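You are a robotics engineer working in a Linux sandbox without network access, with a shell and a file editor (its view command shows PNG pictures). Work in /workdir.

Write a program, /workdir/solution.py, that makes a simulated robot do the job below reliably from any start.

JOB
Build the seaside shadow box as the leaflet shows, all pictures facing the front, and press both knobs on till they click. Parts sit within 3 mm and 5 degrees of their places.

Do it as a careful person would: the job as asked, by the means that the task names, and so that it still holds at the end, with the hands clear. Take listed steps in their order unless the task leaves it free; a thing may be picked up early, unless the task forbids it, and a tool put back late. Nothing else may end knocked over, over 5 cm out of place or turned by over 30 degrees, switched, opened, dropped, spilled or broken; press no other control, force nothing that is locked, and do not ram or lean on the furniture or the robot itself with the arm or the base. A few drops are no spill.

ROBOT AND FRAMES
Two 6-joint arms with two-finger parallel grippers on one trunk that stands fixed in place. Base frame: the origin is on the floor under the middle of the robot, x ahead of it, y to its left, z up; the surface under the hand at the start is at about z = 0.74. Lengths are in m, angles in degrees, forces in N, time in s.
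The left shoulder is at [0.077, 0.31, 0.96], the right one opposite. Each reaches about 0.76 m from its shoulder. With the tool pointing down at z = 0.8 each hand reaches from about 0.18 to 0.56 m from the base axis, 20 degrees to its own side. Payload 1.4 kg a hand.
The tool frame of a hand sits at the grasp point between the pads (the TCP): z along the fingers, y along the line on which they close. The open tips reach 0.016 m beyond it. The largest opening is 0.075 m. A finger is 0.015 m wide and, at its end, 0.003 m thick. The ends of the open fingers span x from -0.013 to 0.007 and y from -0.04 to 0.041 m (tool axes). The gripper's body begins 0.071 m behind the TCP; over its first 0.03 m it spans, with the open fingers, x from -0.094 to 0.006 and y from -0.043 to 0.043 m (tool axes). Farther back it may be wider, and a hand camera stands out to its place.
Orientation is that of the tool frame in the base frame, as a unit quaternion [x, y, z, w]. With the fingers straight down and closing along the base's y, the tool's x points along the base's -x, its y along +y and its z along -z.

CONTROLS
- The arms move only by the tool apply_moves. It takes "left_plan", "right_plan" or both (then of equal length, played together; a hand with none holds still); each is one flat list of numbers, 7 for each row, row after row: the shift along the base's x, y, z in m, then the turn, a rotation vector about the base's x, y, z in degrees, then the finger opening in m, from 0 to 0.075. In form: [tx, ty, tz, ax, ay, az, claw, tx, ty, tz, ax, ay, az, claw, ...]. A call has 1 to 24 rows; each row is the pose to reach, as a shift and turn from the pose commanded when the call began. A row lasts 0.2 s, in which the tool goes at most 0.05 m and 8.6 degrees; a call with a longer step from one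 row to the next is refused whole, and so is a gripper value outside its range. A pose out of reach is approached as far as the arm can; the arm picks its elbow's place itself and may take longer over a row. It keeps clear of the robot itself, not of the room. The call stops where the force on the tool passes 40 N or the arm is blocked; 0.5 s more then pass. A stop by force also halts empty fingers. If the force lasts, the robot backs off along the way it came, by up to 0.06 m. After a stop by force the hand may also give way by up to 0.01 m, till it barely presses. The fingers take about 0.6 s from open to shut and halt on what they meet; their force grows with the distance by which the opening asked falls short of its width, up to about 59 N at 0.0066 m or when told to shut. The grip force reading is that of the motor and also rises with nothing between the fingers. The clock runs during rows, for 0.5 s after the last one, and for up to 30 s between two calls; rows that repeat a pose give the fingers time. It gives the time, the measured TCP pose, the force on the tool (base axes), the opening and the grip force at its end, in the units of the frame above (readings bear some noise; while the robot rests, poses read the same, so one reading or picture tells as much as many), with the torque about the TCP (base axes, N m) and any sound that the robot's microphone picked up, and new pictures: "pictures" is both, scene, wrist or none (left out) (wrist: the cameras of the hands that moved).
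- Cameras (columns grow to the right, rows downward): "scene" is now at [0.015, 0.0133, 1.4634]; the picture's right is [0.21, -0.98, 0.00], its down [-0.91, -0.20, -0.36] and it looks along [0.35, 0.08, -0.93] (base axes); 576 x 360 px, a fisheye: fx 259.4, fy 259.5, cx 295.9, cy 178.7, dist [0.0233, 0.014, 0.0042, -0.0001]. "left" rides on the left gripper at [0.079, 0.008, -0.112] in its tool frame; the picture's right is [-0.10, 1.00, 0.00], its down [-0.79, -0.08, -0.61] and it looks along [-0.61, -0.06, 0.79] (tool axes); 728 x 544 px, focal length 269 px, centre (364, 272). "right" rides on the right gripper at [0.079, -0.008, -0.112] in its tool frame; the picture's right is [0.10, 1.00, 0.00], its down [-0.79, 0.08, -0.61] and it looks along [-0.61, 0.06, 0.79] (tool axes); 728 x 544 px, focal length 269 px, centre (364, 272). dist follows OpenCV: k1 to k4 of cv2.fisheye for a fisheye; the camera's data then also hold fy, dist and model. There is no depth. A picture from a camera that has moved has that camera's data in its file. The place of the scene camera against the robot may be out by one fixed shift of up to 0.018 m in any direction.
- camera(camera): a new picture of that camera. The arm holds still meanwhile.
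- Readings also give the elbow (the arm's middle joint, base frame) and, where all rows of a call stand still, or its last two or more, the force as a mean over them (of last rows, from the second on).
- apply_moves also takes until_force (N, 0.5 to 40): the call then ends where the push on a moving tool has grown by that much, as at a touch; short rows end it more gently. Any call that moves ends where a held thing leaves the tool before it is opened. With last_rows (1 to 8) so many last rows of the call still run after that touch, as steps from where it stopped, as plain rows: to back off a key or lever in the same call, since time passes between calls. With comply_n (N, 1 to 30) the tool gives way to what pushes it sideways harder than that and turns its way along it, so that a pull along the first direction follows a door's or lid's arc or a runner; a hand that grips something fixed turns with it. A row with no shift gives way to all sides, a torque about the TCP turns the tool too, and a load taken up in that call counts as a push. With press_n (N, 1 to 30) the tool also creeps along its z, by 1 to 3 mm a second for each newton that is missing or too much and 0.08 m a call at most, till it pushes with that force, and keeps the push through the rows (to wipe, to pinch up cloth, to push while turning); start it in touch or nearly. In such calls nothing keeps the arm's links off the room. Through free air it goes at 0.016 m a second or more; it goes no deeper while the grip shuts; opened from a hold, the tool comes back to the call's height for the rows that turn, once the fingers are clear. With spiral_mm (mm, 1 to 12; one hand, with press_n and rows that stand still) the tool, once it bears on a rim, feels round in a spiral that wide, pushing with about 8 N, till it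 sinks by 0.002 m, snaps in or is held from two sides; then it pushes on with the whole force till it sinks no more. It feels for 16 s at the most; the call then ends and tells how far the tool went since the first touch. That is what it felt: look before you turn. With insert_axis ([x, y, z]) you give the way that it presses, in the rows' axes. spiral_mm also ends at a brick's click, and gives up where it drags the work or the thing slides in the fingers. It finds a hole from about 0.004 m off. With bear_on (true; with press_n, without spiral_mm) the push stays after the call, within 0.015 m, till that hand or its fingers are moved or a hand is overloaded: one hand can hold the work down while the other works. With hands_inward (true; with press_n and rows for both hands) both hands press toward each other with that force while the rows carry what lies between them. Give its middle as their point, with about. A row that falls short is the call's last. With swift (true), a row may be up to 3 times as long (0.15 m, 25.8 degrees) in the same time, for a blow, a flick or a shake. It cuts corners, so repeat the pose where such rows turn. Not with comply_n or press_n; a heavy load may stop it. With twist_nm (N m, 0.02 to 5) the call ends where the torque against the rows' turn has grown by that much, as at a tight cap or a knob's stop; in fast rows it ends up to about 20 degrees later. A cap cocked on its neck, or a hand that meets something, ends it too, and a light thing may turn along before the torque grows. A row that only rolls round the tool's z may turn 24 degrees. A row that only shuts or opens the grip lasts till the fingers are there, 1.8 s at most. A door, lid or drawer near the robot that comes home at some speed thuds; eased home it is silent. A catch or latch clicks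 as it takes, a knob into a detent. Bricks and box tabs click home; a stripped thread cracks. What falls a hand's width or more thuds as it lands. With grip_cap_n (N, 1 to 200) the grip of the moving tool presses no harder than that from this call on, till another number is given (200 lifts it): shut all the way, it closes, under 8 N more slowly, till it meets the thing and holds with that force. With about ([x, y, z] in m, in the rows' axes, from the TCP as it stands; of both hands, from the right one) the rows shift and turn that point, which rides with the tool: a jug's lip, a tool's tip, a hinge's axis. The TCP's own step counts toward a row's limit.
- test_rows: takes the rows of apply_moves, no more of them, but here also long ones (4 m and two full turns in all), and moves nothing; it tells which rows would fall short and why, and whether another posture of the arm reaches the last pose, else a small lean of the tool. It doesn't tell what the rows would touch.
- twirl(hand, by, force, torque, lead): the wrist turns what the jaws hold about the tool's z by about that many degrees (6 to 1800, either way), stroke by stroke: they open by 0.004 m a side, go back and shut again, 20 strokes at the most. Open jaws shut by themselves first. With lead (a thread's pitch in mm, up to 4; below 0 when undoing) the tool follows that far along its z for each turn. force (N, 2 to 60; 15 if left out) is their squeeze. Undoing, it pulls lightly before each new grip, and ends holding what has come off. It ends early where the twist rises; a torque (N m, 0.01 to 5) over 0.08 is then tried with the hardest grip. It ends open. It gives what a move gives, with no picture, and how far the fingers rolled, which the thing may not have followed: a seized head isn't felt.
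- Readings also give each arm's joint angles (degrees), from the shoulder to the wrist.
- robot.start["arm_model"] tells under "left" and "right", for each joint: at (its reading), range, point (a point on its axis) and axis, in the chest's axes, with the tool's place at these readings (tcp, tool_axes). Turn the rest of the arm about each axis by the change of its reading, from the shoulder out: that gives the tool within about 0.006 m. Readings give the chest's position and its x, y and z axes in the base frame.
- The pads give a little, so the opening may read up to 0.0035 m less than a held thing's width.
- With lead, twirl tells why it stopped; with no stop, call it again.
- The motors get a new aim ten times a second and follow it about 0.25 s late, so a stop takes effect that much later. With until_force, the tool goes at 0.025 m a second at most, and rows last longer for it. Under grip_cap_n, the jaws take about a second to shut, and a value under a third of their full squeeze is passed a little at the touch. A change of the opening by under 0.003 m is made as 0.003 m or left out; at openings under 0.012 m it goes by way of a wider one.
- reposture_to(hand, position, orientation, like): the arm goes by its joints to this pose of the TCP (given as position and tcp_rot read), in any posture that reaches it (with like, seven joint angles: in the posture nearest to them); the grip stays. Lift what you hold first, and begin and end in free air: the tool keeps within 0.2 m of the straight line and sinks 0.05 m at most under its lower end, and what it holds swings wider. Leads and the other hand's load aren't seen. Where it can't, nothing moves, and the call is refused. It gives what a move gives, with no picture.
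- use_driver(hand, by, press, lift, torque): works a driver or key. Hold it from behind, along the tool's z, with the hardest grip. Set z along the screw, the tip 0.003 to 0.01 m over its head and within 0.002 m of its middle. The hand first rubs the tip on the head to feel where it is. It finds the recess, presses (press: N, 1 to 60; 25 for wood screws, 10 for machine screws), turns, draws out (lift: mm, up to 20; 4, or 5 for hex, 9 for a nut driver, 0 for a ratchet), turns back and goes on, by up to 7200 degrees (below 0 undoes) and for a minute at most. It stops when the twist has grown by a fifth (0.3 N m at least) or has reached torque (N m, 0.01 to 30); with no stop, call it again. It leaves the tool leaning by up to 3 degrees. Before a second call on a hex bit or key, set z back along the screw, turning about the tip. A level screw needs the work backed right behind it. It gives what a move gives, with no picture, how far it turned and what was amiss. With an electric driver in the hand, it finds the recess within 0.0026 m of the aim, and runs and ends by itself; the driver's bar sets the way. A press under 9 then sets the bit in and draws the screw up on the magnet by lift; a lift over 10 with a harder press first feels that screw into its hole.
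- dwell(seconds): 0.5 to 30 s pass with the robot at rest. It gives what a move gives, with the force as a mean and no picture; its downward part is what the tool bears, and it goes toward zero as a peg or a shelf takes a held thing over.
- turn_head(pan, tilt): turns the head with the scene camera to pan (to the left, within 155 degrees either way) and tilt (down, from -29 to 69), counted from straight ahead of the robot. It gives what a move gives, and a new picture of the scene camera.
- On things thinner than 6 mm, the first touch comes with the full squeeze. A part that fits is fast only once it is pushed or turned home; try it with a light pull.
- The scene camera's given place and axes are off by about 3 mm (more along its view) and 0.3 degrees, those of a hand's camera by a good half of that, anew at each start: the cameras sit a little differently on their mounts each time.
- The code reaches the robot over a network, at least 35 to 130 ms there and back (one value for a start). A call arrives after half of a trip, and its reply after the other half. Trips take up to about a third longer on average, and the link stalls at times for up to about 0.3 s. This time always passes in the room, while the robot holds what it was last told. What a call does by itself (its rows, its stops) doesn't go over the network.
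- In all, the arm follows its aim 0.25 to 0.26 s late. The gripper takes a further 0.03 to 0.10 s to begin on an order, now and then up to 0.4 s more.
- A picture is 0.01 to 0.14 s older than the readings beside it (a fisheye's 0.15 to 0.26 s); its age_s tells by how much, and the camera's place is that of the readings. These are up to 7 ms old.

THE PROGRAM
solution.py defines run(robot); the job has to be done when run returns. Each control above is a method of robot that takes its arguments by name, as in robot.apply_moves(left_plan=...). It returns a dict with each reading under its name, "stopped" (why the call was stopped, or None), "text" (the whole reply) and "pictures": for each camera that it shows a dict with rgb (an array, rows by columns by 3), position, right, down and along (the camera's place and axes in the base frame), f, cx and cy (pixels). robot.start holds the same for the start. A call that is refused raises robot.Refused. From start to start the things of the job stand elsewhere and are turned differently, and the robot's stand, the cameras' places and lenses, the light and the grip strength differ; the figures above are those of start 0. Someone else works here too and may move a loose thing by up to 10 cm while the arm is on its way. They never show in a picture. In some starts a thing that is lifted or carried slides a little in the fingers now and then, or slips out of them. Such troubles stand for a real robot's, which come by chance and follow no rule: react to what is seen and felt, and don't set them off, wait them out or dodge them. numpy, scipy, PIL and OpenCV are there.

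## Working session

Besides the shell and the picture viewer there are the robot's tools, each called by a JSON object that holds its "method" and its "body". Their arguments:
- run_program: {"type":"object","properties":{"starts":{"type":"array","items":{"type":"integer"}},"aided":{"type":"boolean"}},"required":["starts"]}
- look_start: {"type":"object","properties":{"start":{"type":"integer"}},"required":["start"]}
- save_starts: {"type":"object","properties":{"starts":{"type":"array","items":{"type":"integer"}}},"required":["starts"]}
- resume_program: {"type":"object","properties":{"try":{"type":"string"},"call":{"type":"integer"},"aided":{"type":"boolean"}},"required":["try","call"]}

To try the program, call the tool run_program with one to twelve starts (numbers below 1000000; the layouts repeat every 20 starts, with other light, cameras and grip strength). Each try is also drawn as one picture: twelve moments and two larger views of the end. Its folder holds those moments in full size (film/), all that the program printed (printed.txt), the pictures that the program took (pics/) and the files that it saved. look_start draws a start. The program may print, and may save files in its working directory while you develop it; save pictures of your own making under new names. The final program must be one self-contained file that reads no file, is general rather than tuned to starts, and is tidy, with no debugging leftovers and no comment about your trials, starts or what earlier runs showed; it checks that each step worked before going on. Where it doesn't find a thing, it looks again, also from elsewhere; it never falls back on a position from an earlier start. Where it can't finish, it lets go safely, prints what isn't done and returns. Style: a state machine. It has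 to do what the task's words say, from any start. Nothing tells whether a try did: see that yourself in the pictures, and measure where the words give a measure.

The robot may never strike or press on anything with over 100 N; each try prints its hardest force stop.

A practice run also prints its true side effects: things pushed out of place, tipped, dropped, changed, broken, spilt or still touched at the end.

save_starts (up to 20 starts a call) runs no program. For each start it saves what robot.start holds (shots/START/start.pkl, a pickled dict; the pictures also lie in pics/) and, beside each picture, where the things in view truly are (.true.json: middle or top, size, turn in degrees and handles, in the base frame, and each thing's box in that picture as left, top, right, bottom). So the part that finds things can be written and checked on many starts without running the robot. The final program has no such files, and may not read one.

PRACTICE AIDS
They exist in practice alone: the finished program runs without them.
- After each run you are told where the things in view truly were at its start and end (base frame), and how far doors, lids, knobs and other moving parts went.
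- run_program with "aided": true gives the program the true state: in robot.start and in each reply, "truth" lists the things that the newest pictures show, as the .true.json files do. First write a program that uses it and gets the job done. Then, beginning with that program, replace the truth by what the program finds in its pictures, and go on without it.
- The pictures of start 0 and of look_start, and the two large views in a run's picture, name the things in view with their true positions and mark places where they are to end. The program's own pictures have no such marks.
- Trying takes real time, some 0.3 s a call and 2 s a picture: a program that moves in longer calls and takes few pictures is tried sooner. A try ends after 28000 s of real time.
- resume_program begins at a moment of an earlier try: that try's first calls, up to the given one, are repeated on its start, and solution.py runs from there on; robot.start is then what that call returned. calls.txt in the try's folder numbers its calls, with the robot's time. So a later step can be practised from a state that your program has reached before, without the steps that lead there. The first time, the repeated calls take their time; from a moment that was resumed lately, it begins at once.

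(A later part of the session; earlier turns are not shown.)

View /workdir/runs/045_start226/film.png

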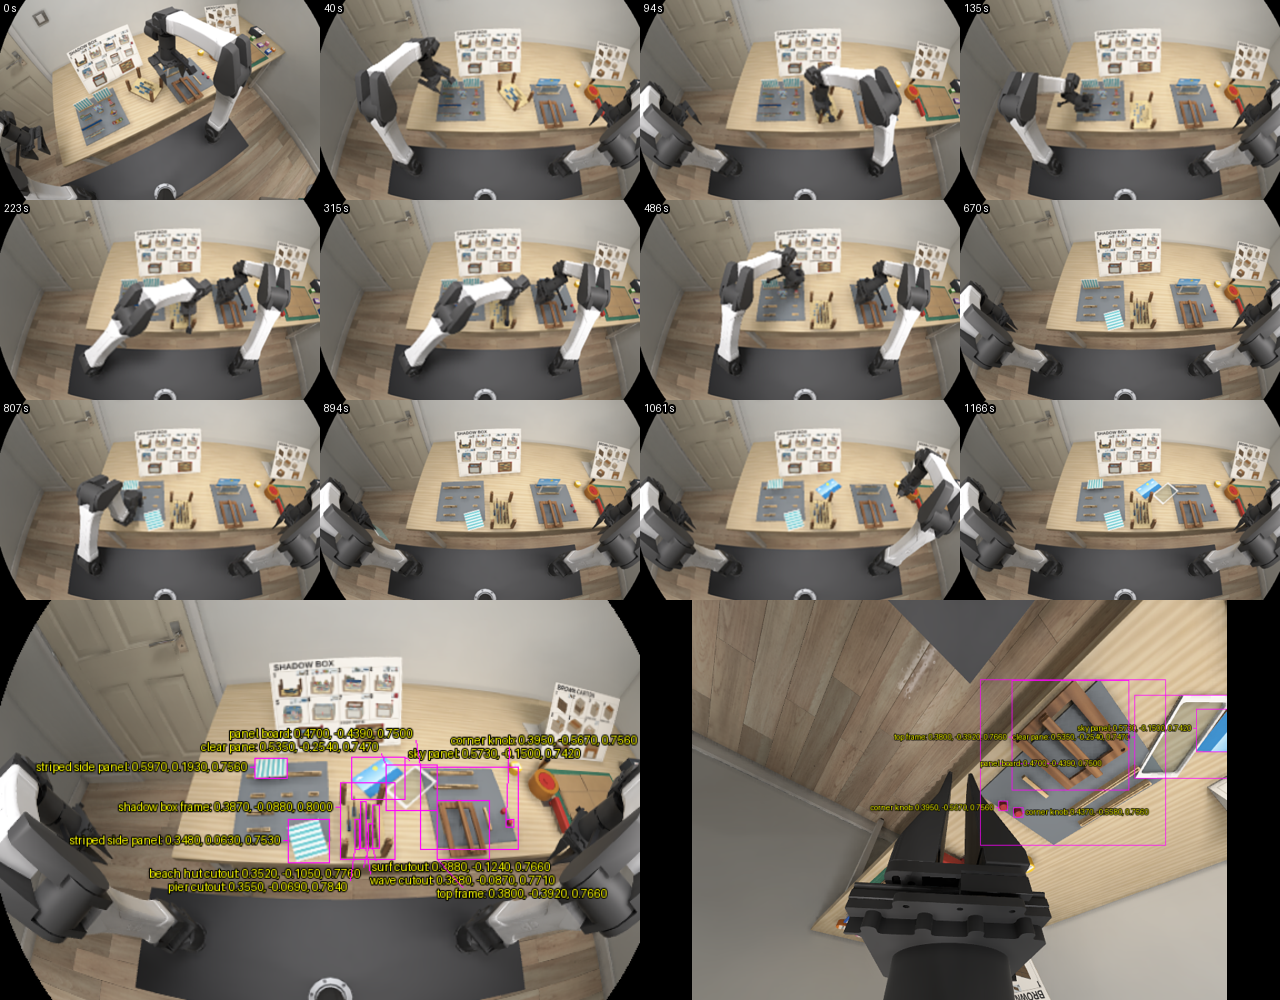

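```bash
cd /workdir; wc -l src/*.py; cat build.sh; cat src/80_job.py
```

```text
     9 src/00_head.py
   109 src/10_geometry.py
    76 src/15_chain.py
   170 src/20_render.py
   204 src/30_track.py
   280 src/40_parts.py
   137 src/50_belief.py
   216 src/55_view.py
   276 src/60_arm.py
   229 src/65_kit.py
    74 src/67_hunt.py
   404 src/70_plan.py
    89 src/72_fitting.py
   330 src/75_crew.py
   470 src/80_job.py
  3073 total
#!/bin/bash
# usage: build.sh [extra dev files]
cd /workdir; cat src/*.py "$@" > solution.py; python3 -m py_compile solution.py && wc -l solution.py
# ---------------------------------------------------------------------------
# The job, as a state machine: each state does one step and returns the next
# ---------------------------------------------------------------------------
class Job(Crew):
    """Builds the parts in, one after the other."""
    PECKS = ((0, 0), (0, 0), (0, 1.2), (0, -1.2), (2, 0), (-2, 0))
    MOST_STATES, MOST_TROUBLES, MOST_PINCHES = 60, 5, 5

    def __init__(self, robot):
        super().__init__(robot)
        self.todo, self.borrowed, self.eyes, self.pinched = list(self.kit.parts), {}, [], []
        self.states = self.troubles = self.misses = self.clicks = self.shifts = 0
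        self.part = self.grip = self.lift = self.fitting = self.mover = self.goal = None
        self.stand, self.shaken = np.eye(4), False

    def run(self):
        state = self.survey
        while state is not None:
            self.states += 1
            try:
                state = state()
            except (Trouble, self.robot.Refused) as trouble:
                print(f"Trouble: {trouble}.")
                self.troubles += 1
                state = self.recover if self.troubles <= self.MOST_TROUBLES + 2 else self.give_up

    def spent(self):
        """Whether the present part has taken too many steps, or has given too much trouble."""
        return self.states > self.MOST_STATES or self.troubles > self.MOST_TROUBLES

    def clicked(self):
        """Whether a click has been heard since the present part was picked up."""
        return self.fitting.arm.clicks > self.clicks

    def leaning(self, most=1.8 * MM):
        """The finished cutouts that lean in their sockets, so that their tops are off by more than a distance."""
        return [part for part in self.kit.cutouts if part not in self.todo and part.sway() > most]

    def pinches(self):
        """The ways in which a hand can get at a leaning cutout, each as cost, grip, lift, cutout and side."""
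        return [(*option, part, side) for part in self.leaning() if self.pinched.count(part) < self.MOST_PINCHES
                for side in self.arms for option in self.plan.pick_options(part, grips=part.crowns, side=side)
                if np.isfinite(option[0])]

    def survey(self):
        """Finds everything with the scene camera; what stays hidden is sought with the hands' cameras."""
        kit = self.kit
        self.park(*self.arms.values())
        known = [thing for thing in kit.things() if thing.parent is None and thing is not kit.leaflet]
        for view in self.views():
            if known:
                for thing in known:
                    self.belief.loosen(thing, flat(2, 0.1 if thing in kit.knobs else 1))
                matches = self.study(view, known[0])
                kit.unknown += [thing for thing in known if not witnessed(matches, thing).seen]
                known = []
            kit.seek_unknown(view)
            if all(thing in kit.parts and thing.upright for thing in kit.unknown):
                return self.choose if self.plan.homes else self.calibrate
        raise Trouble("not in sight: " + ", ".join(thing.name for thing in kit.unknown))

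    def calibrate(self):
        """Each hand looks at its board and at the box, which tells how its joints are off."""
        boards = self.kit.boards
        for arm in reversed(self.arms.values()):
            self.park(self.other(arm))
            for thing in (boards[arm.side], self.kit.box):
                if self.visit(arm, self.plan.overlooks(arm, thing.pose()[:3, 3])):
                    self.find_fingers(arm, self.sight(arm, thing))
        self.plan.homes = {board: board.pose() for board in boards.values()}
        return self.choose

    def choose(self):
        """Decides what has to be done before the next part can be built in."""
        if self.held():
            part = self.held()
            if part.clasp:
                return self.give_up if self.spent() else self.hand_over
            fits = np.isfinite(self.plan.seat_option(part, part.local, BRUSH)[0])
            slid = not within(inverse(part.local), self.grip, 0.012, 8)
            if self.spent() or self.misses > 1 or (slid and not fits):
                return self.put_back
            return self.carry if fits else self.make_way
        if self.spent():
            return self.give_up
        if not self.todo:
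            return self.tidy
        if self.todo[0].upright and self.todo[0].parent is None:
            return self.rummage if self.kit.unknown else self.retrieve
        if self.pinches():
            return self.straighten
        if self.shifts < 5 and not within(self.kit.box.pose(), self.stand, 0.015, 8):
            return self.arrange
        if self.shaken and self.todo[0] in (self.kit.parts[len(self.kit.cutouts)], self.kit.lid):
            return self.review
        return self.prepare

    def arrange(self):
        """Sends the box to where all the remaining parts can be built in, unless it stands well enough."""
        box = self.kit.box
        inertia = 3 + 2 * self.shifts + len(self.kit.with_riders(box))
        self.stand, self.mover, self.goal = box.pose(), box, self.plan.box_goal(self.todo, inertia)
        if self.goal is None:
            return self.choose
        self.shifts += 1
        return self.drag

    def prepare(self):
        """Chooses the grip for the next part. Its board is drawn nearer first if it is hard to reach."""
        part = self.part = self.todo[0]
        if np.isinf(self.plan.pick_costs(part, 6.5).min()):
            self.mover, self.goal = part.board, self.plan.board_goal(part.board, self.todo)
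            if self.goal is not None:
                return self.drag
            if np.isinf(self.plan.pick_costs(part).min()):
                raise Trouble(f"the {part.name} cannot be reached")
        choice = self.plan.grip_for(part)
        if choice is None:
            return self.make_way
        self.grip, self.lift = choice
        return self.pick

    def make_way(self):
        """Sends the box to another place, since the next part cannot be built in where it stands."""
        self.mover, self.goal = self.kit.box, self.plan.box_goal(self.todo)
        if self.goal is not None:
            return self.drag
        if self.held():
            return self.put_back
        raise Trouble(f"there is no place for the box at which the {self.todo[0].name} goes in")

    def drag(self):
        """Slides the box or a board over the table toward its goal."""
        thing, belief = self.mover, self.belief
        passengers = [part for part in self.kit.loose() if self.kit.lies_on(thing, part.pose()[:3, 3])]
        if thing is self.kit.box:
            self.shaken, self.stand = True, np.eye(4)
        else:
            self.borrowed.setdefault(thing, thing.pose())
        with belief.riding(passengers, thing):
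            haul = self.plan.haul(thing, self.plan.track(thing, self.goal))
            if haul is None:
                raise Trouble(f"the {thing.name} cannot be gripped")
            arm, grip, thickness, count = haul
            self.park(self.other(arm))
            if not self.take_hold(arm, thing, grip, (0, 0, 0.035), thickness, thickness + PICK_GAP):
                return self.choose
            track, held = self.plan.track(thing, self.goal)[:count], inverse(thing.pose()) @ arm.pose()
            try:
                arm.tow(track, held, thing.mesh.footprint())
            finally:
                belief.put(thing, None, levelled(arm.pose() @ inverse(held)), flat(6, 4))
        arm.jaws(thickness + PICK_GAP)
        arm.rise(0.035)
        self.sight(arm, thing)
        return self.choose

    def pick(self):
        """Takes a part and lifts it clear, also of the deck. One that already stands in its seat is only set right."""
        part, kit = self.part, self.kit
        arm, base = self.arms[part.side], part.parent
        opening = self.plan.opening(part, part.pose() @ self.grip, self.lift)
        if not self.take_hold(arm, part, self.grip, (0, 0, self.lift), part.thickness, opening):
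            return self.choose
        forward = max(DECK_EDGE + 0.02 - apply(part.pose(), part.skin[:, :3])[:, 0].min(), 0) * (base is None)
        if base is None:
            part.holder = inverse(part.board.pose()) @ shift(x=forward) @ part.pose()
        if base is kit.box:
            seat = min((part.seat @ turned for turned in part.turns), key=lambda T: gap(T, part.local)[1])
            self.fitting, self.eyes = Fitting(arm, part, base, seat, part.entry, self.lift), [arm]
        self.todo, self.misses = [part] + [other for other in self.todo if other is not part], 0
        self.take_in(arm, part, self.grip)
        if base is kit.box:
            return self.insert
        self.clicks = arm.clicks
        arm.glide([shift(x, 0, part.depth + z) @ arm.pose() for x, z in ((0, 0.012), (forward, 0.018))], pace=0.004)
        self.belief.loosen(part.board, flat(1, 0.5))
        self.check_grip(arm, part)
        return self.choose

    def rummage(self):
        """Looks for a dropped plate from one side after another, until two pictures agree on how it lies."""
        plate, ring = self.todo[0], RING[:, :3, 3]
        hunt = Hunt(self.kit, plate)
        dislikes = -10 * np.abs(ring @ turn("z", heading(plate.pose()))[:3, 1])
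        for arm in [self.arms[plate.side]] * 4 + [self.other(self.arms[plate.side])] * 2:
            self.park(self.other(arm))
            if self.visit(arm, self.plan.overlooks(arm, hunt.place, 0.3, 0.85, dislikes)):
                dislikes = dislikes + 4 * np.exp(-((hunt.place + ring - arm.camera.pose()[:3, 3]) ** 2).sum(1) / 0.02)
                place = hunt.take(self.look(arm, self.kit.nearest(hunt.place))[0])
                if place is not None:
                    self.kit.file_plate(plate, place)
                    return self.choose
        raise Trouble(f"the dropped {plate.name} is not in sight")

    def retrieve(self):
        """Takes up a fallen plate, in a makeshift hold if it cannot be had in the usual one."""
        plate = self.todo[0]
        choice = self.plan.salvage(plate)
        if choice is None:
            raise Trouble(f"the fallen {plate.name} cannot be gripped")
        arm, hold, opening = choice
        way = -RUN_UP * (plate.pose() @ hold.onset)[:3, 2]
        if self.take_hold(arm, plate, hold.onset, way, hold.clasp or plate.thickness, opening, hold.slack):
            plate.clasp, self.grip, self.lift, self.misses = hold.clasp, hold.grip, plate.lift(hold.grip), 0
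            plate.local = plate.local @ hold.onset @ inverse(hold.grip)
            self.take_in(arm, plate, hold.grip)
            arm.rise(RUN_UP + hold.droop * plate.height, pace=0.004)
            self.check_grip(arm, plate)
        return self.choose

    def hand_over(self):
        """Passes a plate from its makeshift hold to the other hand, which takes it in the usual way."""
        plate = self.held()
        giver, taker = self.arms[plate.side], self.other(self.arms[plate.side])
        self.park(taker)
        self.loosen_in_hand(plate, 1, 3)
        self.spot(self.snap(giver), plate)
        meeting = self.plan.meeting(plate, giver, plate.local, plate.clasp)
        if meeting is None:
            raise Trouble(f"the {plate.name} cannot be passed over")
        tool, self.grip = meeting
        self.travel(giver, tool)
        self.check_grip(giver, plate)
        self.travel(taker, plate.pose() @ self.grip @ shift(z=-2 * RUN_UP), plate.thickness + WIDE_GAP)
        for back in (RUN_UP, 0):
            taker.glide([plate.pose() @ self.grip @ shift(z=-back)], pace=0.006)
            self.face_off(giver, taker)
            taker.settle(plate.pose() @ self.grip @ shift(z=-back), PINCH, sigmas(1, 1), 5)
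        taker.jaws(0.0)
        leaver = giver if taker.holds(plate.thickness) else taker
        opening = (plate.clasp if leaver is giver else plate.thickness) + WIDE_GAP / 2
        if leaver is giver:
            plate.clasp, self.lift = None, plate.lift(self.grip)
            self.take_in(taker, plate, self.grip)
        leaver.jaws(opening)
        leaver.glide([leaver.pose() @ shift(z=-RUN_UP)], pace=0.006)
        self.check_grip(self.other(leaver), plate)
        return self.choose

    def check_grip(self, arm, part):
        if not arm.holds(part.girth()):
            raise Trouble(f"the {part.name} has slipped out of the fingers")

    def carry(self):
        """Brings the part above its seat."""
        part = self.held()
        arm = self.arms[part.side]
        _, seat, hover = self.plan.seat_option(part, part.local, BRUSH)
        fitting = self.fitting = Fitting(arm, part, self.kit.box, seat, part.entry, hover)
        heights = np.arange(hover, (PIN_TOP + 14) * MM - seat[2, 3], 0.005)
        fitting.hover = max([z for z in heights if arm.solve(fitting.aim(z))[1] > 6], default=hover)
        if self.hover_over(fitting) and np.isfinite(self.plan.seat_option(part, part.local, BRUSH)[0]):
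            return self.insert
        return self.choose

    def put_back(self):
        """Brings the part above the place from which it was taken."""
        part = self.held()
        self.fitting = Fitting(self.arms[part.side], part, part.board, part.holder, part.depth, part.depth + 0.03)
        return self.insert if self.hover_over(self.fitting) or self.hover_over(self.fitting) else self.give_up

    def hover_over(self, fitting):
        """Takes the part to where its way down starts and sees how it is held. Tells whether that place still holds."""
        arm, part = fitting.arm, fitting.part
        aimed = fitting.aim(fitting.hover)
        self.travel(arm, shift(z=0.004) @ aimed)
        self.check_grip(arm, part)
        self.sight(arm, fitting.base)
        if not within(fitting.aim(fitting.hover), aimed, 0.015, 6):
            return False
        aside = 0.3 if part in self.kit.knobs else 1.5
        self.loosen_in_hand(part, (aside, 0.05, aside), (0.3, 4, 0.1))
        self.belief.loosen(part, sigmas((0, 0, 4), 0))
        self.eyes = [self.other(arm), arm]
        if not (part.upright and self.post_watcher(fitting)):
            self.eyes = [arm]
            self.park(self.other(arm))
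            if self.check(fitting, self.eyes)[0].missing and not part.upright:
                self.loosen_in_hand(part, (aside, 0.05, aside), (0.3, 14, 0.1))
                if self.check(fitting, self.eyes)[0].missing and fitting.base is self.kit.box:
                    self.misses += 1
                    raise Trouble(f"the {part.name} is not seen in the fingers")
        return within(fitting.aim(fitting.hover), aimed, 0.015, 6)

    def insert(self):
        """Lines the part up just above its socket, grooves or pins, and lowers it home."""
        fitting = self.fitting
        arm, part = fitting.arm, fitting.part
        for offset in self.PECKS:
            if not fitting.engaged():
                fitting.approach()
                for _ in range(3):
                    arm.settle(fitting.aim(fitting.entry + 5 * MM), fitting.foot(), sigmas((2, 2, 2.5), 1.5), 3)
                    error = fitting.errors()
                    self.check_grip(arm, part)
                    self.check(fitting, self.eyes)
                    if np.abs(fitting.errors() - error).max() < 3 * MM:
                        break
                fitting.enter(offset)
            fitting.lower(offset)
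            self.check_grip(arm, part)
            laid_down = fitting.base is not self.kit.box and not part.upright
            if (fitting.guided() or laid_down) and fitting.height() < 0.02:
                return self.release
            self.belief.loosen(fitting.base, flat(1, 0.5))
            self.loosen_in_hand(part, (0.5, 0.1, 0.5), (0.7, 1.5, 0.2))
            self.check(fitting, self.eyes)
            if fitting.seated():
                return self.press if part in self.kit.knobs and fitting.base is self.kit.box else self.release
        if fitting.engaged():
            return self.release
        self.misses += 1
        raise Trouble(f"the {part.name} does not go in")

    def press(self):
        """Presses the held knob on. Without a click it is let go only if it is well down on its pin."""
        fitting = self.fitting
        self.bear_down(fitting.arm.pose(), fitting.foot())
        if not self.clicked() and fitting.height() > 2.5 * MM:
            fitting.approach()
            self.misses += 1
            raise Trouble(f"the {fitting.part.name} has not gone onto its pin")
        return self.release

    def poke(self):
        """Presses a knob that has not clicked yet with the closed fingertips."""
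        arm, knob = self.fitting.arm, self.fitting.part
        hand = pose(matrix=arm.pose()[:3, :3]) @ shift(*-PINCH)

        def above(height):
            return shift(*apply(knob.pose(), (0, 0, knob.height + height))) @ hand

        arm.jaws(0.0)
        for height in (7 * MM, 3 * MM):
            self.check(self.fitting, [arm])
            arm.settle(above(height), PINCH, sigmas(1, 1.5), 4)
        self.bear_down(above(0), PINCH)
        arm.rise(0.02, pace=0.006)
        arm.jaws(knob.thickness + PICK_GAP)
        if not self.clicked():
            raise Trouble(f"the {knob.name} does not click")
        return self.inspect

    def bear_down(self, goal, point):
        """Presses harder and harder until there is a click."""
        arm = self.fitting.arm
        for newtons in (3, 8, 13, 18, 22, 26):
            if not self.clicked():
                arm.push(goal, point, newtons)
        arm.push(goal, point, 1)
        arm.relax()

    def release(self):
        """Lets go of the part and draws back. A cutout is first stood upright, with the strain taken off it."""
        fitting = self.fitting
        arm, part, height = fitting.arm, fitting.part, max(fitting.height(), 0)
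        lift = max(self.lift, fitting.hover if fitting.entry < 0.02 else 0)
        if part in self.kit.cutouts:
            fitting.square()
            arm.relax()
            self.check(fitting, [arm])
            if not fitting.engaged():
                raise Trouble(f"the {part.name} is not in its slot")
            fitting.square()
        opening, upright = self.plan.opening(part, arm.pose(), lift), inverse(fitting.base.pose()) @ fitting.aim(height)
        top_heavy = part in self.kit.cutouts and part.height > 0.05
        for _ in range(self.MOST_PINCHES):
            if top_heavy:
                fitting.cage(upright)
            arm.jaws(opening)
            self.belief.put(part, fitting.base, shift(z=height / 2) @ fitting.seat,
                            sigmas((0.5, 0.5, 1.5 + height / MM / 2), (1.5, 1, 0.7)))
            self.belief.loosen(fitting.base, flat(1, 0.5))
            if not (top_heavy and self.check(fitting, [arm])[0].seen and part.sway() > 1.8 * MM):
                break
        self.shaken = True
        arm.rise(lift, pace=0.006)
        return self.inspect

    def inspect(self):
        """Checks that the part sits in its place."""
        fitting, kit = self.fitting, self.kit
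        part = fitting.part
        if part in kit.knobs and self.clicked():
            return self.tick_off(fitting.seat)
        matches = self.check(fitting, self.eyes)
        if any(match.missing for match in matches) and not any(match.clear for match in matches):
            self.belief.loosen(part, sigmas((1, 1, 10), (2, 3, 1)))
            if not any(match.seen for match in self.check(fitting, self.eyes)):
                if part in kit.knobs:
                    self.belief.attach(part, None)
                    kit.unknown.append(part)
                raise Trouble(f"the {part.name} is not seen in its place")
        if fitting.base is not kit.box:
            if not part.upright:
                self.belief.attach(part, None)
            return self.choose
        if part in kit.knobs and fitting.engaged():
            return self.poke
        lean = np.degrees(rotation_vector(inverse(fitting.seat) @ part.local)[0]) if part in kit.cutouts else 0
        standing = fitting.seat @ turn("x", np.clip(lean, -5, 5))
        if not within(part.local, standing, 2.5 * MM, 4):
            raise Trouble(f"the {part.name} does not sit right")
        return self.tick_off(standing)

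    def tick_off(self, place):
        """The present part is done; it has this pose in the box."""
        self.belief.put(self.fitting.part, self.kit.box, place, IN_SLOT)
        self.todo.remove(self.fitting.part)
        self.states = self.troubles = 0
        return self.choose

    def review(self):
        """Looks down into the box to see which cutouts lean. The box's place is then weighed anew."""
        arm, box = self.arms[self.todo[0].side], self.kit.box
        self.shaken, self.stand = False, np.eye(4)
        self.park(self.other(arm))
        if self.visit(arm, self.plan.overlooks(arm, box.pose()[:3, 3], 0.24, 1.0)):
            view = self.sight(arm, box)
            for cutout in self.kit.cutouts:
                self.fit_lean(view, cutout)
        return self.choose

    def straighten(self):
        """Chooses a hand and a grip with which to stand a leaning cutout upright again."""
        _, self.grip, self.lift, self.part, self.part.side = min(self.pinches(), key=by_first)
        self.pinched.append(self.part)
        return self.pick

    def tidy(self):
        """Pushes back a board that was pulled far from its place, and draws the hands away."""
        for board, home in self.borrowed.items():
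            if gap(board.pose(), home)[0] > 0.035:
                self.mover, self.goal = board, home
                return self.drag
        self.park(*self.arms.values())
        print("The shadow box is built, and both knobs have clicked.")
        for part in self.leaning(4 * MM):
            print(f"Not done: the {part.name} still leans in its socket.")

    def recover(self):
        """Gets the hands clear after a step went wrong, so that the table can be looked over anew."""
        for arm in self.arms.values():
            part = self.load(arm)
            arm.jaws(arm.opening)
            if part and arm.holds(part.girth()):
                if self.fitting and self.fitting.part is part and self.fitting.engaged():
                    return self.give_up if self.spent() else self.insert
            else:
                self.let_go(arm)
                self.kit.unknown += [part] if part else []
            self.back_off(arm)
        self.kit.unknown += [part for part in self.kit.loose() if part.upright]
        return self.choose if self.spent() else self.survey

    def give_up(self):
        """Sets down what is held, draws the hands away, and tells what is not done."""
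        for arm in self.free_first(self.arms.values()) * 2:
            with contextlib.suppress(Trouble, self.robot.Refused):
                if self.load(arm):
                    self.creep(arm, -0.005, lambda clearance: clearance < 4 * MM)
                self.let_go(arm)
                self.back_off(arm)
                self.park(arm)
        print("Not done: " + (", ".join(part.name for part in self.todo) or "pushing the board back") + ".")


def run(robot):
    Job(robot).run()
```

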